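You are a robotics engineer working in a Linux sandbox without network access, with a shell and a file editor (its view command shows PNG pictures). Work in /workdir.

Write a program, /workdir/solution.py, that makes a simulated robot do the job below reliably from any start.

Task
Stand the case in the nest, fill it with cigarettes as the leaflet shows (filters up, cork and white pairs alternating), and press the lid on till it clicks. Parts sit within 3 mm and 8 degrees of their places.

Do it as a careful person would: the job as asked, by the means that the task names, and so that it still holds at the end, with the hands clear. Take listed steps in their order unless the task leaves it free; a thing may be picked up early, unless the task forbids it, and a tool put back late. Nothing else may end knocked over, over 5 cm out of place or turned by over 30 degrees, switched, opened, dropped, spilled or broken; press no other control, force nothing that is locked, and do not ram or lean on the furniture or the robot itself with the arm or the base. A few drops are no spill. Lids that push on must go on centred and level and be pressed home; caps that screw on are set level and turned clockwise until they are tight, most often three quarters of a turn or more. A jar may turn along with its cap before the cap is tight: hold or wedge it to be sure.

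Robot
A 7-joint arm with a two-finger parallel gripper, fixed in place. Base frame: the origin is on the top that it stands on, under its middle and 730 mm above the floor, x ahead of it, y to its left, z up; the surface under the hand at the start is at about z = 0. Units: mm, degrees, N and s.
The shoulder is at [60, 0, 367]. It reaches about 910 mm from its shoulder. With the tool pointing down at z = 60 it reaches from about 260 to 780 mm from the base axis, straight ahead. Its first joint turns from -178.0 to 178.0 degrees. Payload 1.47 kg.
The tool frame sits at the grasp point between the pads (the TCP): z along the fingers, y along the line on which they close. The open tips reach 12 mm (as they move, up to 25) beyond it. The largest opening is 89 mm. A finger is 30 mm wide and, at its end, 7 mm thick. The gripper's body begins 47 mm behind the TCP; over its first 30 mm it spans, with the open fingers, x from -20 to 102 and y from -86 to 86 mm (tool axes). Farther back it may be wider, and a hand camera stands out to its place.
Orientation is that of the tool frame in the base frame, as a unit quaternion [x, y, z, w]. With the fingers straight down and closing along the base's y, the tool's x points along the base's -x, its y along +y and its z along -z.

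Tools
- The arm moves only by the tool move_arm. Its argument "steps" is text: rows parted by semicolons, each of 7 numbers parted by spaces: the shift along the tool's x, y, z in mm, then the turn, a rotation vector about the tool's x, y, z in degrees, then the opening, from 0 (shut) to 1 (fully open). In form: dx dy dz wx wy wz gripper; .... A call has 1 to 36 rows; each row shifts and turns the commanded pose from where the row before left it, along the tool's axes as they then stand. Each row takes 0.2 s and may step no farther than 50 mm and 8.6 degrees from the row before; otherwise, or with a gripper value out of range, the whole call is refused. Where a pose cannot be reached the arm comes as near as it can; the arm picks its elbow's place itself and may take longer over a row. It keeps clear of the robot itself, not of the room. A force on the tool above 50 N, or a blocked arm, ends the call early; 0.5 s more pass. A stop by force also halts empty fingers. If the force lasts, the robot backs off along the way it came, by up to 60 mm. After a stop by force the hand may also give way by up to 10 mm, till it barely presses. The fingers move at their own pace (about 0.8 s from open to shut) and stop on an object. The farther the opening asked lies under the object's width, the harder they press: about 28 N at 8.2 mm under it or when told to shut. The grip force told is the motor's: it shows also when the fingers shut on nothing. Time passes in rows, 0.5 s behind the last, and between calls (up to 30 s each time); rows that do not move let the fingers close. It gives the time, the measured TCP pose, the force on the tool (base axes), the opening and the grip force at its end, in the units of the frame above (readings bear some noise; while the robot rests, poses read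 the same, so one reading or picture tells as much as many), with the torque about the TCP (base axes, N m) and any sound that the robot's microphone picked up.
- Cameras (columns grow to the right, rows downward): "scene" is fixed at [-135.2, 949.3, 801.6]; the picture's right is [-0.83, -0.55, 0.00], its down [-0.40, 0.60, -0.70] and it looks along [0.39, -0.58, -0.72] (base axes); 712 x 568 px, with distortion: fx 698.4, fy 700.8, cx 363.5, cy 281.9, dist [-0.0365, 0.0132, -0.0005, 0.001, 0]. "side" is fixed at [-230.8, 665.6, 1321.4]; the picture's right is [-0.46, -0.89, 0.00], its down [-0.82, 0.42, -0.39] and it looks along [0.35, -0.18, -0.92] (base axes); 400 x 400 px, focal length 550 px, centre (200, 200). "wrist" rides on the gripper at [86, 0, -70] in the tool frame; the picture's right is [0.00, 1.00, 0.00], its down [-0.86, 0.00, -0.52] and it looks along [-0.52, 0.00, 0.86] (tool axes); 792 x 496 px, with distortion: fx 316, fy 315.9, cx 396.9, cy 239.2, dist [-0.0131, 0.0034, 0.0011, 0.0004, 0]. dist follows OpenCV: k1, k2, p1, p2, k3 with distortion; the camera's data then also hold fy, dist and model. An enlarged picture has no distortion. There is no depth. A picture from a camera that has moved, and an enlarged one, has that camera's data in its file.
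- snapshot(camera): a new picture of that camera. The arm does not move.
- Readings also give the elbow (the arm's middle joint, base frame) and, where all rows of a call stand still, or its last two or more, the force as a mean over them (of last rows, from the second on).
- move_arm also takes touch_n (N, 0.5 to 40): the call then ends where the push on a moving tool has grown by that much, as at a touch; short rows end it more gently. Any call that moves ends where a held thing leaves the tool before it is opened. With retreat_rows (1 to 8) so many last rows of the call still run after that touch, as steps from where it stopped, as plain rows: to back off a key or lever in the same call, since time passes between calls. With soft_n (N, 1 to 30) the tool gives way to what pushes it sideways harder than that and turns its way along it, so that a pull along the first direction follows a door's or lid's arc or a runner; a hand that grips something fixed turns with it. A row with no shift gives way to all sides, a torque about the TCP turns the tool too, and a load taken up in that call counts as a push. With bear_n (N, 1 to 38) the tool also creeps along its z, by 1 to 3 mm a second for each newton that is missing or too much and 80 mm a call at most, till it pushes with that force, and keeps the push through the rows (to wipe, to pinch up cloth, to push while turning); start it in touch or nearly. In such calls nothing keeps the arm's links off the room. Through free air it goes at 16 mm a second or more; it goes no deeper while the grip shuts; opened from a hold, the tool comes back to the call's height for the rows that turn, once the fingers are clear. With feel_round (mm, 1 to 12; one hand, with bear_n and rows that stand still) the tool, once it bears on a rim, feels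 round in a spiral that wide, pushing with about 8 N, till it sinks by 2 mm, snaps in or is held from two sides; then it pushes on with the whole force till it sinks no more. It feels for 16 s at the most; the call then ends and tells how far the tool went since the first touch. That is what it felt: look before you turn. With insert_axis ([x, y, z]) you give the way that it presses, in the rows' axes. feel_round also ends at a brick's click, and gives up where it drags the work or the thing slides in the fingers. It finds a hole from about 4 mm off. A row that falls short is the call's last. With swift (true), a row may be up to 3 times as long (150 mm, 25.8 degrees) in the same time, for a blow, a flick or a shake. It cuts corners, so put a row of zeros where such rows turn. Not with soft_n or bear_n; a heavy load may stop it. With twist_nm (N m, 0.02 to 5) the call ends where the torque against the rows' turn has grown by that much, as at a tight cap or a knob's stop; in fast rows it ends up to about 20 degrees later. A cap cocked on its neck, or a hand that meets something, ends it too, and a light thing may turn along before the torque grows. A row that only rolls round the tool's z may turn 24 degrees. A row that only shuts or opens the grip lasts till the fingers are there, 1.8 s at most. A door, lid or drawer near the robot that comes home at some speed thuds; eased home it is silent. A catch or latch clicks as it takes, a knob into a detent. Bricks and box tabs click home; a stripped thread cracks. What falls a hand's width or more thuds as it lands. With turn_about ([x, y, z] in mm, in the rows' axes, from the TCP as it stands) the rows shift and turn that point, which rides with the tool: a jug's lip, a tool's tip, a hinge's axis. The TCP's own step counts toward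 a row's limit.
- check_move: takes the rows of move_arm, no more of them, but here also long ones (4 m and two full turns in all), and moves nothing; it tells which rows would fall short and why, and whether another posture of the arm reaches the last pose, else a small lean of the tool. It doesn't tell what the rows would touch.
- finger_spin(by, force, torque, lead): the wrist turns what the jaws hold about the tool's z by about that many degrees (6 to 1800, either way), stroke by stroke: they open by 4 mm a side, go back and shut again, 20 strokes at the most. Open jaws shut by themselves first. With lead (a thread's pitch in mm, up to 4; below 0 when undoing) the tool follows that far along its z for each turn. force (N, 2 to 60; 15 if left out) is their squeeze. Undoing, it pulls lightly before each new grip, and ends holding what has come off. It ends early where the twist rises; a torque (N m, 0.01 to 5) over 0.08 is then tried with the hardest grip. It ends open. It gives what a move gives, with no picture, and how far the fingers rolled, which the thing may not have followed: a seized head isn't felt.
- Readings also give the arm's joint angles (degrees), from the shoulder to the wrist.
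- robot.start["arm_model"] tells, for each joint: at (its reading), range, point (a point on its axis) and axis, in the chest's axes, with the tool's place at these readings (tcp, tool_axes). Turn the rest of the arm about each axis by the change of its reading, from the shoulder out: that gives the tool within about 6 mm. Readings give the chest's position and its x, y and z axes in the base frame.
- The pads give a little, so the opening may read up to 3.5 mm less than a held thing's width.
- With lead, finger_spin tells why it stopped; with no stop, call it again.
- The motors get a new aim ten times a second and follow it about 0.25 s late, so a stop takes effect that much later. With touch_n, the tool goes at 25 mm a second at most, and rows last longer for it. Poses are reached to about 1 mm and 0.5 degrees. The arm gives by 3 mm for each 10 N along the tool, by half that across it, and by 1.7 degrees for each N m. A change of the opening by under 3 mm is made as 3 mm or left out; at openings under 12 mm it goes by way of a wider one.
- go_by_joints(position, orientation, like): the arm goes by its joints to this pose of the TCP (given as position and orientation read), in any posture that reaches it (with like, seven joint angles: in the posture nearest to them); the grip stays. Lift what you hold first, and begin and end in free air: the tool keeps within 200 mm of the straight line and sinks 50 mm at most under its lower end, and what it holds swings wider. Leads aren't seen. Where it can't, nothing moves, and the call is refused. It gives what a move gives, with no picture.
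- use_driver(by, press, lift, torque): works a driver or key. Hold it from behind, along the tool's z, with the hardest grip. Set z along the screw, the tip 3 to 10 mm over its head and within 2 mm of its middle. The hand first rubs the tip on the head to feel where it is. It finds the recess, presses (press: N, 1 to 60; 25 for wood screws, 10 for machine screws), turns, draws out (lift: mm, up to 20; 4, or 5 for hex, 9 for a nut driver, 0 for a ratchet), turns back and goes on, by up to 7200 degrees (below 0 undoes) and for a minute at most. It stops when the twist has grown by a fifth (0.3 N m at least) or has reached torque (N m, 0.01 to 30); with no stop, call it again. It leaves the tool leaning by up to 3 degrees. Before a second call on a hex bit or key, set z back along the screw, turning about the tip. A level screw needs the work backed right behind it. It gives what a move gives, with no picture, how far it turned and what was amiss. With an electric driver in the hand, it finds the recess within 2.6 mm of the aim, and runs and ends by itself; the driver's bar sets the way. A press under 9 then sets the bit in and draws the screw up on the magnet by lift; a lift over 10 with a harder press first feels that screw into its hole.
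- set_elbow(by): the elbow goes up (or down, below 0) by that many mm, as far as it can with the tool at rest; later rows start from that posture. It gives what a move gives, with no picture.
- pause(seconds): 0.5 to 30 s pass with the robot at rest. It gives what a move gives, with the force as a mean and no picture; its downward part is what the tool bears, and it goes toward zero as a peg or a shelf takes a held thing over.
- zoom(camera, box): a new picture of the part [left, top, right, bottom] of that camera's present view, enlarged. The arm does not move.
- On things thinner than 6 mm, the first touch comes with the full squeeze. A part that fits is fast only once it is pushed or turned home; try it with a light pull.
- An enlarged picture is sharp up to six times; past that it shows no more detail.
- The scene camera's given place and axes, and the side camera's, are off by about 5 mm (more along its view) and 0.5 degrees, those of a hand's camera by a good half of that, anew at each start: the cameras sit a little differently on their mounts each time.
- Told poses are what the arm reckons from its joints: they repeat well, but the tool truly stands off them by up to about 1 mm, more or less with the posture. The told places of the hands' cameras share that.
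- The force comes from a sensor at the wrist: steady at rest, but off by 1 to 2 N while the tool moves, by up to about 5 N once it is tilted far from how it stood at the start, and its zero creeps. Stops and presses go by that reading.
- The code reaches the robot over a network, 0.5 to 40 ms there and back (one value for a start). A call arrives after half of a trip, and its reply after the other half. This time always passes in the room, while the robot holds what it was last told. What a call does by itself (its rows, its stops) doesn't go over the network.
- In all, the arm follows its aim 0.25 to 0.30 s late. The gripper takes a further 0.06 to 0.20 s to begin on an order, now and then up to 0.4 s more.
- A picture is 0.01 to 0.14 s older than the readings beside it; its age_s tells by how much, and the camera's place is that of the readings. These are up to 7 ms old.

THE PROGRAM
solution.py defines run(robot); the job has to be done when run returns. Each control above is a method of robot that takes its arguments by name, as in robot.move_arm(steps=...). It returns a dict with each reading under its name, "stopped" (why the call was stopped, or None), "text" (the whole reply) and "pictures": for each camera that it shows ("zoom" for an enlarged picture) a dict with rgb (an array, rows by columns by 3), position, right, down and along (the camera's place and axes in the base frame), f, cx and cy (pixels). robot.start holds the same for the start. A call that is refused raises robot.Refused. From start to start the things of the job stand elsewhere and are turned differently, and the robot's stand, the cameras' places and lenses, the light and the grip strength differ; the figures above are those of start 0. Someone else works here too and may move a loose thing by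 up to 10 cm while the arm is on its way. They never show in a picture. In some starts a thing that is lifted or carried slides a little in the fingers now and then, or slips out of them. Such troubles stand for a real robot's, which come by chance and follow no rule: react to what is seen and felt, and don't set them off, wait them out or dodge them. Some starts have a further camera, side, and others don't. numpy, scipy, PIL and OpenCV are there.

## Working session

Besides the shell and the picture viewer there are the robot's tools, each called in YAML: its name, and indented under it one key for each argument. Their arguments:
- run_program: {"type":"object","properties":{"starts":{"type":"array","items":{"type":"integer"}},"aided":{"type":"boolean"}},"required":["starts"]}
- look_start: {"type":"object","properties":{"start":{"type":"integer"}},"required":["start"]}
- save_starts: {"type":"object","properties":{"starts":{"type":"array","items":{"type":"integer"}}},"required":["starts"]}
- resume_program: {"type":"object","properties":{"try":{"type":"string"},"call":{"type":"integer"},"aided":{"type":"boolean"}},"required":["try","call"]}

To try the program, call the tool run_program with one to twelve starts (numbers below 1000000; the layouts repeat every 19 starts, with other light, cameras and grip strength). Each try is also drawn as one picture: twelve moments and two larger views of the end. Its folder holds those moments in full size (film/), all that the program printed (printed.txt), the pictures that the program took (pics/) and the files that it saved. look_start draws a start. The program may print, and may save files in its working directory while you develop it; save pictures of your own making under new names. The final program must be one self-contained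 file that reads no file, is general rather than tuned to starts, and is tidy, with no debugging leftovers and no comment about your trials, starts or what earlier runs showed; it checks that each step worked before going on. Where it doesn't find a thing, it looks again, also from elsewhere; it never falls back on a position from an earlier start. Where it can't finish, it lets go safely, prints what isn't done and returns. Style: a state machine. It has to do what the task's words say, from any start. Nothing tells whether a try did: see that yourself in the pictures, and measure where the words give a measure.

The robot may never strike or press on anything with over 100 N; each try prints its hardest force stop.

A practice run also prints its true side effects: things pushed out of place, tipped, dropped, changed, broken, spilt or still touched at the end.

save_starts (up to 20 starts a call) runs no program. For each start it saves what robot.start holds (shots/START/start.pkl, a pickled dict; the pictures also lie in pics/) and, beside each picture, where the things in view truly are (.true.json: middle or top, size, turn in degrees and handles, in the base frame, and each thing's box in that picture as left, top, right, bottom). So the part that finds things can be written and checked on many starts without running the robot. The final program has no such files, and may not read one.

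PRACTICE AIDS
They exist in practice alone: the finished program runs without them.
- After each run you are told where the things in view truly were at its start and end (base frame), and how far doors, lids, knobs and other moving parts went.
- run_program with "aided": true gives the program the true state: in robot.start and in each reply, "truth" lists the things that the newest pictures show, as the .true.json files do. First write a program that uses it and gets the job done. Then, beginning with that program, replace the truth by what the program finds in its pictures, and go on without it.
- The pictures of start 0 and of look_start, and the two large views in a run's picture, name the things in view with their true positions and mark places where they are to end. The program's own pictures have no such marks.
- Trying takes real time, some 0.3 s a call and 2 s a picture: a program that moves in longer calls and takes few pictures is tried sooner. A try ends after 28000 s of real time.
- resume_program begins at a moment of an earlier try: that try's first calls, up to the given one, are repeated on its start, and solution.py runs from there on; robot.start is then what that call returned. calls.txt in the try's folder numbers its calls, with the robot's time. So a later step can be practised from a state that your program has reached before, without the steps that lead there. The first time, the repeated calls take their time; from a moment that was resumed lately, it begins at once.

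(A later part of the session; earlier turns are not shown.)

```bash
cd /workdir/dev; cat p5_bench.py p6_planner.py
```

```text
# ---------------------------------------------------------------- the bench


class Thing:
    """A thing of the job, with its pose as last seen; sure is cleared when that pose is in doubt.

    It moves along with its base, which is the thing that it stands in, or the arm."""

    def __init__(self, shape, frame, base=None):
        self.shape, self.sure = shape, True
        self.put(frame, base)

    def put(self, frame, base=None):
        self.base = base
        self.frame = frame

    @property
    def frame(self):
        return self.base.frame @ self.local if self.base else self.local

    @frame.setter
    def frame(self, frame):
        self.local = inverse(self.base.frame) @ frame if self.base else frame

    @property
    def centre(self):
        return self.shape.centre(self.frame)

    @property
    def corners(self):
        return carry(self.frame, self.shape.corners)

    @property
    def rise(self):
        """How far it has to be lifted to come free."""
        rim = self.base.corners[:, 2].max() if isinstance(self.base, Thing) else 0
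        return max(50, rim + 15 - self.corners[:, 2].min())

    def solids(self):
        return self.shape.solids(self.frame)

    def rides(self, other):
        return self.base is other or (isinstance(self.base, Thing) and self.base.rides(other))


class Ground:
    """A map of the table top: how far round each spot it is bare, and how high other things are heaped."""

    def __init__(self, views, known):
        ticks = np.arange(-950, 951, 10.0)
        self.grid = np.stack(np.meshgrid(ticks, ticks, [0.0], indexing="ij"), -1)[:, :, 0]
        witnesses = votes = 0
        for view in views:
            shown = view.shows(self.grid, blinds=[box.grown(6) for box in known])
            witnesses, votes = witnesses + shown, votes + shown * (view.sample("table", view.project(self.grid)) > 0)
        self.bare = 10 * cv2.distanceTransform(np.uint8(votes > 0), cv2.DIST_L2, 3)
        heaped = cv2.morphologyEx(np.uint8((witnesses > 0) & (votes == 0)), cv2.MORPH_OPEN, np.ones((3, 3)))
        self.heap = np.minimum(20 * cv2.distanceTransform(heaped, cv2.DIST_L2, 3), 55)

    def depth(self, points):
        """How deep the points reach into a heap."""
        cells = np.clip(np.round((points[:, :2] + 950) / 10).astype(int), 0, len(self.heap) - 1)
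        return max(0, (self.heap[cells[:, 0], cells[:, 1]] - points[:, 2]).max())


class Bench:
    """All that is known about the things round the robot, and which of them is in the fingers."""

    def __init__(self):
        self.things, self.cigarettes, self.stands = [], [], []
        self.leaflet = self.nest = self.case = self.lid = self.ground = self.held = None

    def add(self, shape, frame, base=None):
        self.things.append(Thing(shape, frame, base))
        return self.things[-1]

    def pack(self, thing):
        """The thing with all that moves along with it."""
        return [other for other in self.things if thing and (other is thing or other.rides(thing))]

    def bulk(self, thing):
        """The blocks of the thing's pack, in its own frame."""
        return [box.at(inverse(thing.frame)) for other in self.pack(thing) for box in other.solids()]

    def obstacles(self, *ignored):
        standing = [thing for thing in self.things if thing.sure or not isinstance(thing.shape, Cigarette)]
        ignored = [*ignored, *self.pack(self.held)]
        return ROBOT_STAND + [box for thing in standing if thing not in ignored for box in thing.solids()]

    def screens(self):
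        """The blocks that are tall enough to hide a thing altogether."""
        return ROBOT_STAND + [box.grown(12) for box in self.leaflet.solids()]

    def rivals(self, thing):
        """The other things that are known for sure and that might be taken for this one."""
        return [other for other in self.things
                if other is not thing and other.sure and other.shape.telltale == thing.shape.telltale and other is not self.leaflet]

    def suggestions(self, thing, views, area):
        """Rough poses for a thing that is sought, leaving out what is known to be something else."""
        masks = [box.grown(3) for other in self.rivals(thing) for box in other.solids()]
        if isinstance(thing.shape, Cigarette):
            return suggest_stick(thing.shape, [view.without(masks + self.screens()) for view in views], area, self.screens())
        return suggest(thing.shape, [view.without(masks) for view in views], area, self.screens())

    def seats(self, thing):
        """The free places that the thing can sit in, each as the thing that has it and as a pose."""
        seats = {CASE: [(self.nest, CASE_SEAT)], LID: [(self.case, LID_SEAT)]}.get(thing.shape, [])
        if isinstance(thing.shape, Cigarette):
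            seats = [(self.case, cell_seat(*cell)) for cell in CELLS]
            seats += [(stand, slot) for stand in self.stands for slot in stand.shape.slots]
        seats = [(base, base.frame @ seat) for base, seat in seats]
        return [(base, seat) for base, seat in seats
                if all(gap(seat, other.frame)[0] > 6 for other in self.rivals(thing))]

    def settle(self, thing, frame):
        """Note where a thing has been seen, and with that what it sits in."""
        thing.put(frame)
        thing.sure = True
        for base, seat in self.seats(thing):
            aside, above, leaning = seat_error(frame, seat)
            if aside < 5 and -5 < above < 28 and leaning < 12:
                thing.put(frame, base)
        if thing is self.case and self.sits(thing):
            thing.frame = levelled(frame, CASE_HEIGHT)

    def admits(self, thing, frame):
        """Whether a cigarette can be in that pose: it may stand in a hole, but it cannot lie inside anything."""
        axis, upright = carry(frame, STATIONS[:, None] * UP), abs(frame[2, 2]) > 0.94
        holders = [self.case, *self.stands] if upright else []
        solids = [box for other in self.things if other.sure and other is not thing and other not in holders
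                  and not (upright and other is self.nest) for box in other.solids()]
        return all(box.distance(axis).min() > -2 and box.distance(axis).mean() > 3 for box in solids)

    def sits(self, thing, within=5, slant=5):
        """Whether the case or the lid is in its seat, less than within above it and leaning by less than slant."""
        errors = [seat_error(thing.frame, seat) for base, seat in self.seats(thing) if base is thing.base]
        return any(above < within and leaning < slant for _, above, leaning in errors)

    def filling(self):
        """The cigarettes that are down in a cell of their kind, by cell."""
        inside = [thing for thing in self.cigarettes if thing.sure and thing.base is self.case]
        return {cell: thing for thing, (cell, kind) in itertools.product(inside, CELLS.items())
                if thing.shape.kind == kind and np.linalg.norm((thing.local - cell_seat(*cell))[:3, 3] / (5, 5, 3.5)) < 1}

    def free_spots(self, shoulder, thing, count=3):
        """Bare places within easy reach where the thing can be set down."""
        grid = self.ground.grid.reshape(-1, 3)
        radius = np.linalg.norm(grid[:, :2] - shoulder[:2], axis=1)
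        grid, radius, bare = (values[(radius > 330) & (radius < 640)] for values in (grid, radius, self.ground.bare.ravel()))
        room = np.min([box.distance(grid) for box in self.obstacles(thing)] + [bare + 10], axis=0)
        worth = np.minimum(room, 120) - 0.2 * np.abs(radius - 480) - 0.03 * np.linalg.norm(grid - self.nest.centre, axis=1)
        worth[room < thing.shape.radius + 12] = -np.inf
        spots = []
        while len(spots) < count and worth.max() > -np.inf:
            spots.append(grid[worth.argmax()])
            worth[np.linalg.norm(grid - spots[-1], axis=1) < 80] = -np.inf
        return spots


def seat_error(frame, seat):
    """How far a pose is from a seat: sideways, upwards, and in the angle of its upright axis."""
    frame = inverse(seat) @ frame
    return np.hypot(*frame[:2, 3]), frame[2, 3], tilt(frame)


def around(place, by):
    return [place + by * np.array(corner) for corner in itertools.product((-1, 1), repeat=2)]


def find_stands(views, area):
    """The poses of the two stands, by kind; empty where they are not both seen."""
    places = likely_places(views, "wood", 15, 150, area, 4)
    found = [[search(shape, views, around(place, 20), 14, keep=2)[0] for place in places] for shape in STANDS.values()]
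    pairs = [pair for pair in itertools.product(*found) if gap(pair[0][0], pair[1][0])[0] > 150]
    best = max(pairs, key=lambda pair: pair[0][1] + pair[1][1], default=())
    stands = {kind: frame for kind, (frame, _) in zip(STANDS, best) if paint_match(STANDS[kind], frame, views) > 0.42}
    return stands if len(stands) == len(STANDS) else {}


def identify_stand(shape, guess, slots, views):
    """The pose of a stand near the guess, made exact by the cigarettes that it has in these slots."""
    def judge(frames):
        return sum(score(CIGARETTES[shape.kind], frames @ slot, views) for slot in slots)

    frame = shape.nearest_twin(search(shape, views, [guess[:2, 3]], 10, keep=2)[0][0], guess)
    return polish(shape, frame, judge, (5, 5, 0, 0, 0, 2), count=200)[0] if slots else frame


def find_leaflet(views, area):
    places = [near for place in likely_places(views, "paper", 100, 250, area, 2) for near in around(place, 45)]
    found = [frame for frame, _ in search(LEAFLET, views, places, 28, keep=3) if paint_match(LEAFLET, frame, views) > 0.45]
    return found[0] if found else None


def distinct(shape, found, views, least):
    """Of scored poses, the best one at each place, if it matches the views that well; the best come first."""
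    kept = []
    for frame, _ in sorted(found, key=lambda result: -result[1]):
        apart = all(np.linalg.norm(shape.centre(frame) - shape.centre(other)) > 25 for other in kept)
        if apart and match(shape, frame, views) > least:
            kept.append(frame)
    return kept


def suggest(shape, views, area, blinds):
    """Rough poses of a loose thing, one for each place where the views may show it."""
    paint, height, size = shape.telltale
    places = likely_places(views, paint, height, size, area, 8, blinds)
    found = [search(shape, views, around(place, 20) if size > 120 else [place], 11, shape.floors, keep=1)[0] for place in places]
    return distinct(shape, found, views, 0.15)


def suggest_stick(shape, views, area, blinds):
    """Rough poses of a cigarette that may lie or lean anywhere, on the table or on another thing."""
    places = [np.r_[place, height] for height, count in ((4, 6), (15, 3), (30, 3), (50, 2), (90, 2), (118, 1))
              for place in likely_places(views, "streak", height, 22, area, count, blinds)]
    return distinct(shape, search_stick(shape, views, places, keep=4), views, 0.12)


# ---------------------------------------------------------------- planning

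APPROACH, HOVER, TALLEST, HIGH = 55.0, 70.0, 112.0, 400.0
FREE_AZIMUTHS = (-120, 100)


def clearance(balls, boxes, enough=25.0, floor=0.0):
    """The least distance from the balls to the blocks and the table, counted up to enough."""
    bottoms = balls[:, 2] - balls[:, 3]
    least = min(enough, bottoms.min() - floor)
    low, high = (balls[:, :3] - balls[:, 3:]).min(0) - enough, (balls[:, :3] + balls[:, 3:]).max(0) + enough
    for box in boxes:
        if (box.bounds[0] < high).all() and (box.bounds[1] > low).all():
            near = balls[bottoms < box.bounds[1][2] + enough]
            least = min(least, (box.distance(near[:, :3]) - near[:, 3]).min())
    return least


@functools.cache
def sweep_balls(opening, width=None):
    """The room that the hand needs to come in open, and then to shut on that width."""
    hand = hand_balls(opening)
    shut = [skin_balls(finger_boxes(width), 7, 0)] if width else []
    return np.vstack([hand, hand - (0, 0, APPROACH / 2, 0), *shut])


class Planner:
    """Chooses grasps and ways that the arm can reach and that touch nothing."""

    def __init__(self, arm, bench):
        self.arm, self.bench, self.kinematics = arm, bench, arm.kinematics
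        self.random = np.random.default_rng(0)
        self.whim = 0.0

    def load(self, thing, grip):
        return carry_balls(grip, skin_balls(self.bench.bulk(thing), 7, 0))

    def posture_at(self, tool, boxes):
        """The plain posture for a pose; None if there is none, or if the arm is not clear in it."""
        joints = self.kinematics.plain_posture(tool)
        return None if joints is None or clearance(self.kinematics.links(joints), boxes) < 12 else joints

    def posture_along(self, poses, joints, boxes):
        """The joint angles at the end of the poses; None if the arm cannot follow them or is not clear."""
        least = min(12, clearance(self.kinematics.links(joints), boxes) - 3)
        for frame in poses:
            joints = self.kinematics.solve(frame, joints)
            if joints is None or clearance(self.kinematics.links(joints), boxes) < least:
                return None
        return joints

    def way(self, start, joints, goal, balls, boxes, spare=1.0):
        """Poses from start to goal, up, round and down; or None."""
        def room(poses, floor=0.0):
            return min(clearance(carry_balls(frame, balls), boxes, floor=floor) for frame in poses)

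        def climbs(frame, height):
            """Up to two free ways up from the pose: plumb, slanting inwards or outwards, or back along the fingers."""
            if height <= frame[2, 3]:
                return [[frame]]
            out, least = level(bearing(frame[:3, 3] - self.kinematics.shoulder)), min(8, room([frame]) - 0.5)
            slants = (UP, UP - 0.6 * out, UP + 0.6 * out, frame[:3, 2] / min(frame[2, 2], -0.6))
            lines = ([frame] + line(frame, shifted(frame, (height - frame[2, 3]) * slant)) for slant in slants)
            free = (poses for poses in lines
                    if room(poses[-1:], TALLEST) >= 18 and room(poses) >= least and self.posture_at(poses[-1], boxes) is not None)
            return list(itertools.islice(free, 2))

        if room([goal]) < spare:
            return None
        for height in (0, 190, 240, 290, 350, 420):
            ups = climbs(start, height)
            for up, down in itertools.product(ups, climbs(goal, height) if ups else ()):
                across = self.kinematics.swing(up[-1], down[-1])
                poses = up[1:] + across + down[-2::-1]
                if room(up[-1:] + across, TALLEST * (len(across) > 2)) >= 18 and self.posture_along(poses, joints, boxes) is not None:
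                    return poses
        return None

    def route(self, goal, spare=1.0, opening=None):
        """A way from where the tool is to the goal, for the hand and what it holds; or None."""
        bench, arm = self.bench, self.arm
        balls = hand_balls(opening or arm.opening)
        if bench.held:
            balls = np.vstack([balls, self.load(bench.held, bench.held.local)])
        return self.way(arm.aim, arm.joints, goal, balls, bench.obstacles(), spare)

    def strain(self, tools):
        """For many tool poses at once: how awkward each is for the arm; infinite if out of the question."""
        lean = np.degrees(np.arccos(np.clip(-tools[..., 2, 2], -1, 1)))
        wrist = tools[..., :3, 3] - 300 * tools[..., :3, 2] - self.kinematics.shoulder
        stretch = np.linalg.norm(wrist, axis=-1)
        roll = np.abs(wrap(np.degrees(np.arctan2(wrist[..., 1], wrist[..., 0])
                                      - np.arctan2(tools[..., 0, 1], -tools[..., 1, 1]))))
        cost = lean / 10 + np.maximum(stretch - 660, 0) / 10 + np.maximum(300 - stretch, 0) / 15
        cost += roll / 150 + np.maximum(roll - 130, 0) / 8
        return np.where((lean < 68) & (stretch > 170) & (stretch < 750) & (roll < 170), cost, np.inf)

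    def stance(self, tool, grasp, rise, boxes):
        """What it costs to stand at a grasp, back off from it and rise, with the joint angles; or None."""
        sweep = carry_balls(tool, sweep_balls(grasp.opening, grasp.width))
        room = clearance(sweep, boxes, enough=10)
        joints = self.posture_at(tool, boxes) if room > 0.6 else None
        if joints is None or any(self.posture_along(line(tool, end), joints, boxes) is None
                                 for end in (backed(tool, APPROACH), raised(tool, rise))):
            return None
        return 10 - room + self.bench.ground.depth(sweep) / 3, joints

    def choose(self, thing, goals, sight=None, skew=False):
        """The best grasp that serves both where the thing is and at one of the goals, with that goal; or None.

        sight is a point that the hand's camera should see on the way down. skew allows grasps that tip the thing."""
        grasps = [grasp for grasp in thing.shape.grasps if skew or not grasp.skew]
        bulk, boxes = self.bench.bulk(thing), self.bench.obstacles(*self.bench.pack(thing))
        picks, holds = thing.frame @ [grasp.tool for grasp in grasps], np.array([grasp.held for grasp in grasps])
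        costs = self.strain(picks) - [grasp.worth for grasp in grasps] + self.whim * self.random.random(len(grasps))
        usable = np.flatnonzero(costs < np.inf)
        costs = costs[usable] + self.strain(np.array(goals)[:, None] @ holds[usable])

        @functools.cache
        def picking(k):
            own = clearance(carry_balls(grasps[k].tool, sweep_balls(grasps[k].opening)), bulk, floor=-np.inf)
            return self.stance(picks[k], grasps[k], thing.rise, boxes) if own > 2.5 else None

        @functools.cache
        def reachable(k):
            return bool(self.route(backed(picks[k], APPROACH), opening=grasps[k].opening))

        best, lowest, trials, hopeless = None, np.inf, 0, set()
        for g, n in zip(*np.unravel_index(np.argsort(costs, axis=None), costs.shape)):
            k = usable[n]
            if costs[g, n] >= lowest or trials > (100 if best else 1500):
                break
            kind = (g, holds[k, :3, :3].tobytes())
            if kind in hopeless or not picking(k) or costs[g, n] + picking(k)[0] >= lowest:
                continue
            trials += 1
            tool = goals[g] @ holds[k]
            placing = self.stance(tool, grasps[k], HOVER, boxes)
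            if placing:
                eye = carry(raised(tool, HOVER / 2), CAMERA_MOUNT[:3, 3])
                blind = sight is not None and any(box.hides(eye, sight[None])[0] for box in boxes)
                cost = costs[g, n] + picking(k)[0] + placing[0] + 4 * blind
                if cost >= lowest:
                    continue
                balls = np.vstack([hand_balls(grasps[k].width), self.load(thing, inverse(holds[k]))])
                if reachable(k) and self.way(raised(picks[k], thing.rise), picking(k)[1], raised(tool, HOVER), balls, boxes):
                    best, lowest = (grasps[k], goals[g]), cost
                else:
                    hopeless.add(kind)
                    trials += 30
        return best

    def placing(self, goals, grasp):
        """The best of the goals that the held thing can be brought to; or None."""
        tools = np.array(goals) @ inverse(self.bench.held.local)
        costs = self.strain(tools)
        for k in np.argsort(costs)[:np.isfinite(costs).sum()]:
            if self.stance(tools[k], grasp, HOVER, self.bench.obstacles()) and self.route(raised(tools[k], HOVER)):
                return goals[k]
        return None

    def waystations(self, thing):
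        """Lists of poses where the thing can be set down to be taken anew, the more useful list first."""
        shape, shoulder = thing.shape, self.kinematics.shoulder
        spots = self.bench.free_spots(shoulder, thing)
        if isinstance(shape, Cigarette):
            standing = [seat @ twin for base, seat in self.bench.seats(thing) for twin in shape.twins[::2] if base in self.bench.stands]
        else:
            standing = [shape.resting(np.eye(4), *spot[:2], yaw) for spot in spots for yaw in range(0, 360, 30)]
        lying = [shape.resting(pose(turn([90, 0, 0])) @ twin, *spot[:2], bearing(spot - shoulder) + yaw)
                 for spot in spots for twin in shape.twins[::len(shape.twins) // 2] for yaw in (60, 90, 120, 240, 270, 300)]
        filled = len(self.bench.pack(thing)) > 1
        return [goals for goals in (standing, [] if filled else lying) if goals]

    def viewpoints(self, target, distance, turns, pitch=0):
        """For each turn away from straight out: tool poses from which the hand's camera sees the target."""
        azimuth = bearing(target - self.kinematics.shoulder)
        aside = CAMERA_MOUNT[0, 3] - 0.34 * (distance - CAMERA_MOUNT[2, 3])
        for angle in turns:
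            leaning = [turn(level(azimuth - 90) * lean) @ hand_axes(azimuth + angle, pitch) for lean in (0, 15, 30, 45, -20)]
            tools = [pose(axes, target - axes @ (aside, 0, distance)) for axes in leaning]
            yield [tool for tool in tools if not any(box.hides(carry(tool, CAMERA_MOUNT[:3, 3]), target[None])[0]
                                                     for box in self.bench.screens())]

    def straighten(self):
        """The elbow drifts aside as the tool moves. Set it right by the joints, if the hand is empty and has the room."""
        arm, kinematics, boxes = self.arm, self.kinematics, self.bench.obstacles()
        if self.bench.held:
            return
        balls = hand_balls(arm.opening)
        least = min(20, clearance(carry_balls(arm.aim, balls), boxes) - 1)
        for goal in (raised(arm.aim, rise) for rise in (0, 70, 150)):
            like = self.posture_at(goal, boxes)
            if like is None:
                continue
            if abs(like[2] - arm.joints[2]) < 35:
                return
            tools = [kinematics.forward(joints)[0] for joints in np.linspace(arm.joints, like, 10)[1:]]
            if all(tool[2, 3] > arm.aim[2, 3] - 25 and clearance(carry_balls(tool, balls), boxes) > least for tool in tools):
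                arm.untwist(goal, like)
                return

    def go(self, goals, spare=1.0):
        """Move the tool by a free way to the first goal that has one, and that much room to spare; False if none has."""
        self.straighten()
        route = next(filter(None, (self.route(goal, spare) for goal in goals)), None)
        if route and not self.arm.follow(route):
            raise Setback("the arm was stopped on its way")
        return bool(route)

    def go_home(self, azimuth=None):
        """Rise above everything and take up the plain posture."""
        arm, shoulder = self.arm, self.kinematics.shoulder
        out = arm.tool[:3, 3] - shoulder
        azimuth = np.clip(bearing(out) if azimuth is None else azimuth, *FREE_AZIMUTHS)
        homes = [pose(hand_axes(azimuth, 28), np.r_[shoulder[:2], HIGH] + level(azimuth) * radius) for radius in (400, 470, 540)]
        if not self.go(homes):
            arm.slide(UP * max(0, HIGH - arm.tool[2, 3]) - level(bearing(out)) * max(0, np.hypot(*out[:2]) - 600), 40)
            arm.untwist(homes[0], self.kinematics.plain_posture(homes[0]))
```

```bash
cd /workdir/dev; cat p7_eyes.py
```

```text
# ---------------------------------------------------------------- looking


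class Eyes:
    """Takes pictures, and keeps the poses of the things on the bench up to date."""

    def __init__(self, robot, arm, bench, planner):
        self.robot, self.arm, self.bench, self.planner = robot, arm, bench, planner
        self.cameras = {"wrist": Camera(), "scene": Camera()}
        self.lenses = {name: View(robot.start["pictures"][name], camera) for name, camera in self.cameras.items()}
        self.mount = inverse(arm.tool) @ self.lenses["wrist"].told

    def view(self, name, picture):
        arm = self.arm
        hand = hand_boxes(arm.width) if name == "scene" else finger_boxes(arm.width) + HAND_BODY[:1]
        blinds = [box.at(arm.tool) for box in hand]
        if name == "scene":
            blinds += [Box(ball[:3] - 0.8 * ball[3], ball[:3] + 0.8 * ball[3]) for ball in arm.kinematics.links(arm.joints)]
        return View(picture, self.cameras[name], blinds)

    def past_load(self, view):
        """The view with what the fingers hold blanked out."""
        return view.without([box.grown(1.5) for thing in self.bench.pack(self.bench.held) for box in thing.solids()])

    def wide(self, name="wrist"):
        return self.past_load(self.view(name, self.robot.snapshot(camera=name)["pictures"][name]))

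    def close(self, points, margin, name="wrist"):
        """An enlarged view of the points, with margin mm round them."""
        lens = self.lenses[name]
        eye = self.arm.tool @ self.mount @ lens.camera.offset if name == "wrist" else lens.frame
        pixels = lens.project(points, eye)
        border = margin * lens.focal / np.linalg.norm(points.mean(0) - eye[:3, 3])
        size = lens.size * np.clip(((np.ptp(pixels, axis=0) + 2 * border) / lens.size).max(), 1 / 6, 1)
        corner = np.clip((pixels.min(0) + pixels.max(0) - size) / 2, 0, lens.size - size)
        reply = self.robot.zoom(camera=name, box=[int(value) for value in (*corner, *(corner + size))])
        return self.view(name, reply["pictures"]["zoom"])

    def visit(self, target, distance, count, turns=(-50, 50, 0, -100, 100), pitch=0):
        """Stop at up to count places from which the hand's camera sees the target."""
        held = self.bench.held
        if held:
            distance += carry(held.local, held.shape.corners)[:, 2].max()
        if self.arm.joints[6] < 0:
            turns = [-angle for angle in turns]
        if self.planner.whim:
            turns = turns + self.planner.random.uniform(-40, 40) * np.ones(len(turns))
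        stops = 0
        for _ in range(2):
            for tools in self.planner.viewpoints(target, distance, turns, pitch):
                if stops < count and self.planner.go(tools, spare=22):
                    stops += 1
                    yield
            if stops:
                return
            self.planner.go_home()

    def scan(self, target):
        """Wide views of the table round the target."""
        return [self.wide() for _ in self.visit(np.r_[target[:2], 30], 290, 2, (-45, 45, 0, -90, 90))]

    def study(self, thing, margin):
        """Enlarged views of the place where the thing is thought to be."""
        top = max(other.corners[:, 2].max() for other in self.bench.pack(thing))
        stops = self.visit(thing.centre, max(150, top + 100) - thing.centre[2], 2)
        return [self.past_load(self.close(thing.corners, margin)) for _ in stops]

    def survey(self, azimuth):
        """Wide views of the whole work place, from which the cameras' colours are learnt too."""
        views = []
        for angle in (-35, 0, 35):
            self.planner.go_home(azimuth + angle)
            views.append(self.wide())
        self.cameras["wrist"].table = table_colour(views)
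        views.append(self.wide("scene"))
        self.cameras["scene"].table = table_colour(views[-1:])
        return views

    def calibrate(self):
        """Measure the nest from all sides, and with it how the hand's camera really sits."""
        nest, camera = self.bench.nest, self.cameras["wrist"]
        views = [self.close(nest.corners, 14) for _ in self.visit(nest.centre, 125, 3, (-110, 0, 110, -60, 60))]
        views += [self.close(nest.corners, 14) for _ in self.visit(nest.centre, 110, 2, (-60, 60, 0, -120, 120), pitch=22)]
        if len(views) < 3:
            raise Setback("the nest cannot be seen from enough sides")
        camera.offset = np.eye(4)
        frame = search(NEST, views, [nest.centre[:2]], 6, keep=1)[0][0]
        frame, share = fit_edges(NEST, frame, views, ON_THE_TABLE, 8, camera=camera, wobble=WOBBLE / 2)
        if share < 0.75 or match(NEST, frame, views) < 0.5:
            camera.offset = np.eye(4)
            raise Setback("the nest is not where it was seen")
        nest.frame = frame
        self.calibrate_scene()

    def calibrate_scene(self):
        """Shift the scene camera so that it sees the nest where the hand's camera does."""
        nest, camera = self.bench.nest, self.cameras["scene"]
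        view = self.close(nest.corners, 35, "scene")
        seen = search(NEST, [view], [nest.centre[:2]], 9, keep=1)[0][0]
        camera.offset = inverse(view.told) @ shifted(view.frame, nest.centre - NEST.centre(seen))
        fit_edges(NEST, nest.frame, [view], FIXED, 5, camera=camera)
        camera.doubt = (1, 1, 1, 0.03, 0.03, 0.1)

    def measure_stand(self, stand):
        views = self.scan(stand.centre)
        slots = [thing.local for thing in self.bench.cigarettes if thing.base is stand and thing.sure]
        frame = identify_stand(stand.shape, stand.frame, slots, views) if views else None
        return frame if views and match(stand.shape, frame, views, self.bench.obstacles(stand)) > 0.42 else None

    def measure_block(self, thing):
        """The pose of the nest, the case or the lid. The last two look alike, so a poor fit is tried for the other."""
        bench, shape, views = self.bench, thing.shape, self.study(thing, 28)
        if not views:
            return None
        double = {CASE: bench.lid, LID: bench.case}.get(shape)
        others = bench.obstacles(thing, *[double] * bool(double and not double.sure))
        frame, share = fit = identify(shape, thing.frame, views, others)
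        worth = merit(shape, fit, views, others)
        if double and not double.sure and share < 0.75:
            rival = identify(double.shape, frame, views, others)
            if merit(double.shape, rival, views, others) > max(1.9, worth):
                bench.settle(double, rival[0])
                return None
        return shape.nearest_twin(frame, thing.frame) if share > 0.55 and worth > 1.65 else None

    def measure_cigarette(self, thing):
        """The pose of a cigarette that stands in a hole near by, or lies or leans there."""
        bench, shape, views = self.bench, thing.shape, self.study(thing, 45)
        if not views:
            return None
        others, taken = bench.obstacles(thing), [box for other in bench.rivals(thing) for box in other.solids()]
        holes = [seat for _, seat in bench.seats(thing) if np.linalg.norm(seat[:2, 3] - thing.centre[:2]) < 70]
        guesses = [thing.frame] + sorted(holes, key=lambda seat: -match(shape, seat, views, others))[:2]
        masked = [view.without([box.grown(2) for box in taken]) for view in views]
        guesses += [frame for frame, _ in search_stick(shape, masked, [thing.centre], keep=1)]
        fits = [identify_stick(shape, guess, views, others) for guess in guesses]
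        fits = [fit for fit in fits if fit[1] > 0.62 and merit(shape, fit, views, others) > 1.75 and bench.admits(thing, fit[0])]
        return max(fits, key=lambda fit: merit(shape, fit, views, others))[0] if fits else None

    def examine(self, thing, guess):
        """Look closely at the place of the guess; True if the thing is there."""
        before, thing.frame = thing.frame, guess
        measure = self.measure_block
        if isinstance(thing.shape, Cigarette) or thing in self.bench.stands:
            measure = self.measure_stand if thing in self.bench.stands else self.measure_cigarette
        frame = measure(thing)
        if frame is None:
            thing.frame = before
        else:
            self.bench.settle(thing, frame)
        return frame is not None

    def locate(self, thing):
        """Measure the thing's pose: where it was last seen, else where its base has gone, else near by, else anywhere."""
        bench, thing.sure = self.bench, False
        if self.examine(thing, thing.frame):
            return
        if thing.base:
            before = thing.frame
            self.locate(thing.base)
            if gap(before, thing.frame)[0] > 5 and self.examine(thing, thing.frame):
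                return
        near, middle = thing.centre, bench.nest.centre
        everywhere = [stand.centre for stand in bench.stands] + [middle]
        for targets, area in (([near], (*near[:2], 220)), (everywhere, (*middle[:2], 600))):
            views = [view for target in targets for view in self.scan(target)] + [self.wide("scene")]
            for guess in bench.suggestions(thing, views, area)[:3]:
                if self.examine(thing, thing.shape.nearest_twin(guess, thing.frame)):
                    return
        raise Setback(f"the {thing.shape.name} is not to be found")

    def update(self, *things):
        """Locate those of the things that are in doubt."""
        for thing in things:
            if not thing.sure:
                self.locate(thing)

    def recognise(self, thing, view, doubt, hunt):
        """Refine the pose of a thing that should be in the view; False if it is not seen there."""
        views, others = [self.past_load(view)], self.bench.obstacles(thing)
        frame, share = fit = refine(thing.shape, thing.frame, views, doubt, hunt, others)
        thing.sure = share > 0.7 or (share > 0.45 and merit(thing.shape, fit, views, others) > 1.3)
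        if thing.sure:
            thing.frame = frame
        return thing.sure

    def confirm(self, thing, points, doubt, hunt):
        """Look closely at the points, and refine the pose of the thing; a setback if it is not there."""
        if not self.recognise(thing, self.close(points, 8 + 2 * hunt), doubt, hunt):
            raise Setback(f"the {thing.shape.name} is not where it was seen")

    def align_scene(self, target, view):
        """Shift the scene camera so that its view has the target where it is known to be; False if it is not there."""
        camera, before = view.camera, view.camera.offset
        others = self.bench.obstacles(target)
        seen = fit_edges(target.shape, target.frame, [self.past_load(view)], FIXED, 2.5, others, camera=camera)[1] > 0.55
        if not seen:
            camera.offset = before
        return seen

    def compare(self, target):
        """Measure where the target under the held thing is, if there is one, and how that thing sits in the fingers.

        False if it cannot be made out."""
        thing, others = self.bench.held, self.bench.obstacles()
        points = np.vstack([thing.corners] + ([target.solids()[-1].corners()] if target else []))
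        views = [self.close(points, 8)]
        if target:
            self.recognise(target, views[0], IN_THE_NEST if target.base else ON_THE_TABLE, 2.5)
            scene = self.close(points, 10, "scene")
            if self.align_scene(target, scene):
                target.sure = True
                views.append(scene)
            if not target.sure:
                raise Setback(f"the {target.shape.name} is not where it was seen")
        for doubt, least in ((IN_THE_FINGERS, 0.45), (FREE, 0.6)):
            frame, share = refine(thing.shape, thing.frame, views, doubt, 5, others, backed(self.arm.tool, -15), WOBBLE / 2)
            if share > least:
                thing.frame = frame
                return True
        return False
```

```bash
cd /workdir/dev; cat p8_job.py z_dev.py
```

```text
# ---------------------------------------------------------------- the job

PATIENCE = 14
PRESS_FORCES = (12, 18, 24, 31, 38)


class Errand:
    """A thing that is to go to a seat: a pose in the target, or in the base frame if there is no target.

    It is lined up at each of the heights over the seat, has to get within enough of the seat,
    and may fall by as much as drop if the fingers have no room to go lower."""

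    def __init__(self, thing, target, seat, heights, enough, drop=0, sight=None):
        self.thing, self.target, self.seat, self.sight = thing, target, seat, sight
        self.heights, self.enough, self.drop = heights, enough, drop
        self.grasp, self.failures = None, 0

    @classmethod
    def aside(cls, thing, goal):
        """The errand of setting a thing down on the table, or a cigarette into a rack."""
        racked = isinstance(thing.shape, Cigarette) and tilt(goal) < 45
        return cls(thing, None, goal, [55], 22) if racked else cls(thing, None, goal, [40], 30)

    def over(self, height):
        return raised(self.target.frame @ self.seat if self.target else self.seat, height)

    def tool_over(self, height):
        return self.over(height) @ inverse(self.thing.local)

    def goals(self):
        return [self.over(self.drop) @ twin for twin in self.thing.shape.twins]

    def adopt(self, goal):
        """Of the seat's twins, settle on the one that goes with this goal."""
        self.seat = self.seat @ inverse(self.over(self.drop)) @ goal


class Job:
    """The state machine. Each state is a method that returns the next state.

    The main line is survey, calibrate, seat_case, fill, cover, press, finish. seat_case, fill and cover check
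    their step; as long as it is not done they go by fetch, deliver and carry_on. A setback leads to recover."""

    def __init__(self, robot):
        self.robot, self.arm, self.bench = robot, Arm(robot), Bench()
        self.planner = Planner(self.arm, self.bench)
        self.eyes = Eyes(robot, self.arm, self.bench, self.planner)
        self.errand, self.calibrated = None, False
        self.progress = self.tries = self.presses = 0

    def run(self):
        state = self.survey
        while state and self.tries < 2 * PATIENCE:
            try:
                state = state()
            except (Setback, self.robot.Refused) as setback:
                print(f"{state.__name__}: {setback}")
                self.tries += 1
                state = self.recover
        self.report()

    def note_progress(self, steps):
        if steps > self.progress:
            self.progress, self.tries, self.planner.whim = steps, 0, 0

    # ---- states

    def survey(self):
        """Find all things roughly."""
        bench, eyes, scene = self.bench, self.eyes, self.eyes.lenses["scene"].frame
        watched = scene[:3, 3] - scene[:3, 2] * scene[2, 3] / scene[2, 2]
        bench.things = []
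        self.arm.opening = FULL_OPENING
        self.arm.slide(UP * max(0, HIGH - self.arm.tool[2, 3]))
        views = eyes.survey(bearing(watched - self.arm.kinematics.shoulder) + 20 * np.sin(2.0 * self.tries))
        stands = find_stands(views, (*watched[:2], 800))
        if not stands:
            raise Setback("the stands are not to be found")
        middle = np.mean([frame[:2, 3] for frame in stands.values()], axis=0)
        leaflet = find_leaflet(views, (*middle, 450))
        if leaflet is None:
            raise Setback("the leaflet is not to be found")
        bench.leaflet = bench.add(LEAFLET, leaflet)
        bench.stands = [bench.add(STANDS[kind], frame) for kind, frame in stands.items()]
        bench.cigarettes = [bench.add(CIGARETTES[stand.shape.kind], stand.frame @ slot, stand)
                            for stand in bench.stands for slot in stand.shape.slots]
        for stand in bench.stands:
            views += eyes.scan(stand.centre)
        found = []
        for shape in (NEST, CASE, LID):
            guesses = bench.suggestions(Thing(shape, None), views, (*middle, 550))
            if not guesses:
                raise Setback(f"the {shape.name} is not to be found")
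            found.append(bench.add(shape, guesses[0]))
        bench.nest, bench.case, bench.lid = found
        bench.ground = Ground(views, bench.obstacles())
        return self.calibrate

    def calibrate(self):
        """Learn how the cameras sit, then measure the things that the hand will come near."""
        bench = self.bench
        self.eyes.calibrate()
        bench.case.sure = bench.lid.sure = False
        for thing in (*bench.stands, bench.lid):
            self.eyes.locate(thing)
        self.calibrated = True
        return self.seat_case

    def seat_case(self):
        bench = self.bench
        self.eyes.update(bench.nest, bench.case)
        if bench.sits(bench.case):
            return self.fill
        self.errand = Errand(bench.case, bench.nest, CASE_SEAT, [58, 33], 10)
        return self.fetch

    def fill(self):
        bench, shoulder = self.bench, self.arm.kinematics.shoulder
        self.eyes.update(*bench.stands, *bench.cigarettes)
        filling = bench.filling()
        self.note_progress(1 + len(filling))
        empty = [cell for cell in CELLS if cell not in filling]
        if not empty:
            return self.cover
        mouths = {cell: carry(bench.case.frame @ cell_seat(*cell), UP * (CASE_HEIGHT - CASE_FLOOR + 1))
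                  for cell in empty if cell[0] == empty[0][0]}
        cell = min(mouths, key=lambda cell: np.linalg.norm(mouths[cell] - shoulder))
        spare = [thing for thing in bench.cigarettes if thing.shape.kind == CELLS[cell] and thing not in filling.values()]
        cigarette = min(spare, key=lambda thing: (thing.base in bench.stands, np.linalg.norm(thing.centre - shoulder)))
        self.errand = Errand(cigarette, bench.case, cell_seat(*cell), [114, 76], 54, drop=41, sight=mouths[cell])
        return self.fetch

    def cover(self):
        bench = self.bench
        self.eyes.locate(bench.lid)
        if bench.sits(bench.lid) and (self.arm.clicks or self.presses > 2):
            return self.finish
        if bench.sits(bench.lid, 9.5, 8) and self.presses <= 2:
            return self.press
        self.arm.clicks = self.presses = 0
        self.errand = Errand(bench.lid, bench.case, LID_SEAT, [80, 54], 6)
        return self.fetch

    def press(self):
        """Press on the middle of the lid with the shut fingers, harder and harder till it clicks."""
        arm, lid = self.arm, self.bench.lid
        above = carry(lid.frame, UP * LID_HEIGHT) + UP * (finger_reach(0) + 15)
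        tools = [pose(hand_axes(bearing(lid.frame[:3, 0]) + angle), above) for angle in range(0, 360, 90)]
        arm.open_to(0)
        self.travel(*sorted(tools[::2], key=self.planner.strain), *tools[1::2])
        if arm.slide(-UP * 22, 2.5, touch_n=4):
            raise Setback("the fingers did not meet the lid")
        self.presses += 1
        for force in PRESS_FORCES:
            arm.follow([arm.aim] * 8, bear_n=force)
            if arm.clicks:
                break
        arm.slide(UP * 60)
        arm.open_to(FULL_OPENING)
        return self.cover

    def finish(self):
        """Get the hand well clear."""
        self.arm.slide(UP * max(0, 300 - self.arm.tool[2, 3]))

    def carry_on(self):
        """With empty fingers: go through the steps from the first, unless too many tries have failed."""
        if self.tries > PATIENCE:
            return self.finish
        return self.seat_case if self.calibrated else self.survey

    def fetch(self):
        """Pick up the errand's thing. If no grasp serves for its seat, it is to be set down in a handier way first."""
        errand, thing = self.errand, self.errand.thing
        self.tries += 1
        plan = self.planner.choose(thing, errand.goals(), errand.sight)
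        if plan:
            errand.adopt(plan[1])
        else:
            options = itertools.product((False, True), self.planner.waystations(thing))
            plan = next(filter(None, (self.planner.choose(thing, goals, skew=skew) for skew, goals in options)), None)
            if not plan:
                thing.sure = False
                raise Setback(f"the {thing.shape.name} cannot be taken")
            errand = self.errand = Errand.aside(thing, plan[1])
        errand.grasp = plan[0]
        self.pick(thing, errand.grasp)
        return self.deliver

    def deliver(self):
        """Bring the held thing into its seat and let go."""
        bench, errand, thing = self.bench, self.errand, self.errand.thing
        self.lower()
        self.let_go()
        if errand.target is bench.case and isinstance(thing.shape, Cigarette):
            thing.put(errand.over(0), bench.case)
            self.eyes.confirm(thing, np.vstack([thing.corners[1::2], bench.case.solids()[-1].corners()]), IN_A_CELL, 2)
        return self.carry_on

    def recover(self):
        """Get the hand clear and go on from what the setback has left."""
        arm, bench, errand, thing = self.arm, self.bench, self.errand, self.bench.held
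        self.planner.whim += 2
        if thing and not arm.holding:
            thing.put(raised(thing.frame, -thing.corners[:, 2].min()))
            bench.held, thing.sure = None, False
        arm.slide(UP * np.clip(280 - arm.tool[2, 3], 0, 60), 15)
        if not bench.held:
            return self.carry_on
        errand.failures += 1
        if errand.target and errand.failures <= 2:
            self.eyes.update(errand.target)
            goal = self.planner.placing(errand.goals(), errand.grasp)
            if goal is not None and (errand.target is bench.nest or bench.sits(bench.case)):
                errand.adopt(goal)
                return self.deliver
        return self.park

    def park(self):
        """Set the held thing down, to begin with it anew."""
        errand, thing = self.errand, self.errand.thing
        for goals in self.planner.waystations(thing) if errand.failures <= 4 else ():
            goal = self.planner.placing(goals, errand.grasp)
            if goal is not None:
                self.errand = Errand.aside(thing, goal)
                self.errand.grasp, self.errand.failures = errand.grasp, errand.failures
                return self.deliver
        return self.put_down

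    def put_down(self):
        """Lower the held thing where it is till it touches, and let go."""
        self.arm.slide(-UP * self.bench.held.corners[:, 2].min(), 4, touch_n=3)
        self.let_go()
        return self.carry_on

    def report(self):
        """Print what is not done."""
        bench, undone = self.bench, []
        if not (self.calibrated and bench.sits(bench.case)):
            undone.append("the case is not in the nest")
        missing = len(CELLS) - (len(bench.filling()) if self.calibrated else 0)
        if missing:
            undone.append(f"{missing} of the cells have no cigarette of their kind")
        if not (self.calibrated and bench.sits(bench.lid) and self.arm.clicks):
            undone.append("the lid has not clicked home")
        print("Not done: " + "; ".join(undone) if undone else "Done: the case is filled and shut.")

    # ---- handling

    def travel(self, *goals):
        """Go to the first of the goals to which there is a free way."""
        if not self.planner.go(goals):
            self.planner.go_home()
            if not self.planner.go(goals):
                raise Setback("there is no free way")

    def pick(self, thing, grasp):
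        arm, bench, shape, rise = self.arm, self.bench, thing.shape, thing.rise
        arm.opening = grasp.opening
        self.travel(backed(thing.frame @ grasp.tool, APPROACH))
        self.eyes.confirm(thing, thing.corners, IN_THE_RACK if thing.base in bench.stands else JUST_SEEN, 4)
        tool = thing.frame @ grasp.tool
        lined_up = backed(tool, APPROACH - 12)
        arm.follow(line(arm.aim, lined_up, 5) + line(lined_up, tool, 5), touch_n=5)
        arrived = gap(arm.tool, tool)[0] < 3.5
        if not (arrived and arm.grip(grasp.width, shape.squeeze)):
            thing.sure = False
            self.withdraw(grasp)
            raise Setback(f"the fingers {'missed' if arrived else 'met something on their way to'} the {shape.name}")
        across = arm.tool[:3, 1]
        thing.put(shifted(tool, across * (across @ (arm.tool - tool)[:3, 3])) @ inverse(grasp.held), arm)
        bench.held = thing
        if not arm.slide(UP * rise, 15):
            raise Setback(f"the {shape.name} does not come free")

    def lower(self):
        """Line the held thing up over its seat, and lower it till it touches or the fingers have no more room."""
        arm, errand = self.arm, self.errand
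        self.travel(errand.tool_over(errand.heights[0]))
        for offset in (0, 1.8, -1.8, 3.2, -3.2):
            for height in errand.heights[-1 if offset else 0:]:
                self.line_up(height)
            boxes, balls = self.bench.obstacles(), sweep_balls(errand.grasp.opening, errand.grasp.width)
            ends = range(-1, errand.drop + 1, 2)
            end = next((end for end in ends if clearance(carry_balls(errand.tool_over(end), balls), boxes) > 4), ends[-1])
            aside = offset * level(bearing(np.cross(arm.tool[:3, 1], UP)))
            start, inside, last = (shifted(errand.tool_over(z), aside) for z in (height, height - 16, end))
            arm.follow([start] + line(start, inside, 2) + line(inside, last, 5), touch_n=4)
            short = arm.tool[2, 3] - errand.tool_over(0)[2, 3]
            if short < errand.enough:
                return
            if errand.thing is self.bench.lid and short < 16:
                self.feel_way()
                return
            arm.slide(UP * (start[2, 3] - arm.tool[2, 3]), 10)
        raise Setback(f"the {errand.thing.shape.name} does not go in")

    def feel_way(self):
        """The lid rests on the case's collar: feel round till it sinks over it."""
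        self.arm.follow([self.arm.aim] * 2, bear_n=9, feel_round=4, insert_axis=(-self.arm.tool[2, :3]).tolist())

    def line_up(self, height):
        """Bring the held thing to that height over its seat, and look till it is seen to be there."""
        arm, errand = self.arm, self.errand
        for _ in range(4):
            expected = errand.tool_over(height)
            free = arm.move(expected, 5, touch_n=3)
            if not free:
                arm.slide(UP * 10)
            if not self.eyes.compare(errand.target) and errand.target:
                raise Setback(f"the {errand.thing.shape.name} cannot be made out in the fingers")
            if free and gap(expected, errand.tool_over(height))[0] < 3:
                arm.move(errand.tool_over(height))
                return
        raise Setback(f"the {errand.thing.shape.name} cannot be lined up")

    def let_go(self):
        thing, self.bench.held = self.bench.held, None
        thing.put(thing.frame)
        thing.sure = False
        self.withdraw(self.errand.grasp)

    def withdraw(self, grasp):
        self.arm.open_to(grasp.opening)
        self.arm.slide(-self.arm.tool[:3, 2] * APPROACH)


def run(robot):
    Job(robot).run()


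# ================= DEV ONLY
import pickle, time, builtins, traceback
np.set_printoptions(linewidth=200,precision=1,suppress=True)
LOG=[]; REC=[]; CTX={}
def log(*a):
    LOG.append(f"[{len(REC)-1}] "+' '.join(str(x) for x in a))
    if not CTX.get('replay'): open('log.txt','a').write(LOG[-1]+'\n')
def keep(n,k,r):
    REC.append(n)
    if 'truth' in r: CTX['truth']=r['truth']
    if not CTX.get('replay'):
        with open('rec.pkl','ab') as f: pickle.dump((n,k,{**r,'pictures':{a:{**p,'rgb':cv2.imencode('.png',p['rgb'])[1]} for a,p in (r.get('pictures') or {}).items()}}),f)
class Rec:
    def __init__(s,robot): s.r=robot; s.start=robot.start; s.Refused=robot.Refused; keep('start',{},robot.start)
    def __getattr__(s,n):
        def f(**k):
            try: r=getattr(s.r,n)(**k)
            except s.Refused as e: keep(n,k,{'refused':str(e)}); log('REFUSED',n,e); raise
            keep(n,k,r)
            if r.get('stopped') or r.get('heard'): log('  REPLY',n,(r['stopped'] or '').replace('the force on the tool changed by as much as was asked','touch').split('; the commanded')[0][:160],r.get('position'),'|',r.get('heard'), r.get('contact_force'),r.get('width'))
            return r
        return f
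def truth_err(shape,frame):
    T=CTX.get('truth')
    if T is None: return ''
    T=T['things'] if isinstance(T,dict) else T
    key={'case':'cigarette case','lid':'case lid','nest':'packing nest'}.get(shape.name,shape.name.replace(' stand',' tip stand').replace(' cig','-tipped cig'))
    c=[t for t in T if t['name']==key and 'centre' in t]
    if not c: return ''
    t=min(c,key=lambda t:np.linalg.norm(shape.centre(frame)-t['centre']))
    return f"err {shape.centre(frame)-t['centre']} tilt {t['tilt']}"
def spy(cls,name,after):
    old=getattr(cls,name)
    def f(self,*a,**k):
        t0=time.process_time(); r=old(self,*a,**k); after(self,r,time.process_time()-t0,*a,**k); return r
    f.__name__=name; setattr(cls,name,f)
def desc(tag,shape,prior,fit,views,others):
    f,q=fit
    log(tag,shape.name,shape.centre(f),f'tilt {tilt(f):.1f} moved',shape.centre(f)-shape.centre(prior),f'{gap(shape.nearest_twin(f,prior),prior)[1]:.1f}deg q{q:.2f} m{match(shape,f,views,others):.2f}',truth_err(shape,f))
def pack(x):
    if isinstance(x,View): return ('view',x.index,x.name,x.camera.offset.copy(),x.camera.table,pack(x.blinds))
    if isinstance(x,Box): return ('box',x.low,x.high,x.frame)
    if isinstance(x,Shape): return ('shape',x.name)
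    if isinstance(x,list): return [pack(y) for y in x]
    return x
def snap(tag,*a):
    if CTX.get('replay') and not CTX.get('snapto'): return
    with open(CTX.get('snapto','snaps.pkl'),'ab') as f: pickle.dump((len(REC)-1,tag.strip(),[pack(x) for x in a]),f)
_view=Eyes.view
def view(s,name,picture):
    v=_view(s,name,picture); v.index,v.name=len(REC)-1,name; return v
Eyes.view=view
_sug=Bench.suggestions
def suggestions(s,thing,views,area):
    r=_sug(s,thing,views,area); snap('suggest',thing.shape,views,area,[b for o in s.rivals(thing) for b in o.solids()],s.screens(),r); return r
Bench.suggestions=suggestions
_refine=refine
def refine(shape,frame,views,doubt,hunt,others,about=None,wobble=0):
    r=_refine(shape,frame,views,doubt,hunt,others,about,wobble)
    tag={IN_THE_FINGERS:f'  held({len(views)})',IN_A_CELL:'incell',IN_THE_RACK:'racked',IN_THE_NEST:'  target',ON_THE_TABLE:'  target',JUST_SEEN:'confirm',FREE:'  heldfree'}.get(doubt)
    if tag: desc(tag,shape,frame,r,views,others); snap(tag,shape,frame,views,doubt,hunt,others,about,r)
    return r
_ident=identify
def identify(shape,guess,views,others):
    r=_ident(shape,guess,views,others); desc('identify',shape,guess,r,views,others); snap('identify',shape,guess,views,others,r); return r
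_ids=identify_stick
def identify_stick(shape,guess,views,others):
    r=_ids(shape,guess,views,others); desc('idstick',shape,guess,r,views,others); snap('idstick',shape,guess,views,others,r); return r
_idst=identify_stand
def identify_stand(shape,guess,slots,views):
    r=_idst(shape,guess,slots,views); desc('idstand',shape,guess,(r,0),views,()); return r
_fit=fit_edges
def fit_edges(shape,frame,views,doubt,hunt,others=(),about=None,camera=None,wobble=0):
    r=_fit(shape,frame,views,doubt,hunt,others,about,camera,wobble)
    if camera and len(views)==1: log('  scene',shape.name,f'q{r[1]:.2f}')
    if camera and len(views)>2: desc('calib',shape,frame,r,views,others); snap('calib',shape,frame,views,r); log('  cam',camera.offset[:3,3],np.round(turn_vector(camera.offset[:3,:3])*10))
    return r
def _ch(s,r,t,thing,goals,sight=None,skew=False):
    if not r: return log('choose',thing.shape.name,len(goals),'NONE',f'{t:.1f}s')
    a,b=thing.frame@r[0].tool,r[1]@r[0].held
    log('choose',thing.shape.name,len(goals),f'w{r[0].width:.0f}/{r[0].opening:.0f} skew {gap(r[0].tool,r[0].held)[1]:.0f} lean {180-tilt(a):.0f}/{180-tilt(b):.0f} head {bearing(a[:3,0]):.0f}/{bearing(b[:3,0]):.0f} to',r[1][:3,3],f'{t:.1f}s')
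spy(Planner,'choose',_ch)
spy(Bench,'suggestions',lambda s,r,t,thing,v,a:log('suggest',thing.shape.name,*[thing.shape.centre(f).round() for f in r[:4]],f'{t:.1f}s',truth_err(thing.shape,r[0]) if r else ''))
spy(Arm,'untwist',lambda s,r,t,*a:log('untwist',s.joints))
spy(Job,'feel_way',lambda s,r,t:log('felt',s.arm.tool[2,3]-s.errand.tool_over(0)[2,3]))
spy(Arm,'grip',lambda s,r,t,*a:log('grip',r,s.width))
spy(Job,'lower',lambda s,r,t,*a,**k:log('lowered',s.bench.held.shape.name,s.bench.held.frame[:3,3],s.arm.force))
def print(*a): builtins.print(*a); log('PRINT',*a)
def run(robot):
    t0=time.process_time()
    try: CTX['job']=job=Job(Rec(robot)); job.run()
    except Exception: log(traceback.format_exc()); builtins.print(traceback.format_exc()[-600:])
    finally:
        import resource
        builtins.print(f'calls {len(REC)} cpu {time.process_time()-t0:.0f} mem {resource.getrusage(0).ru_maxrss//1000}')
```

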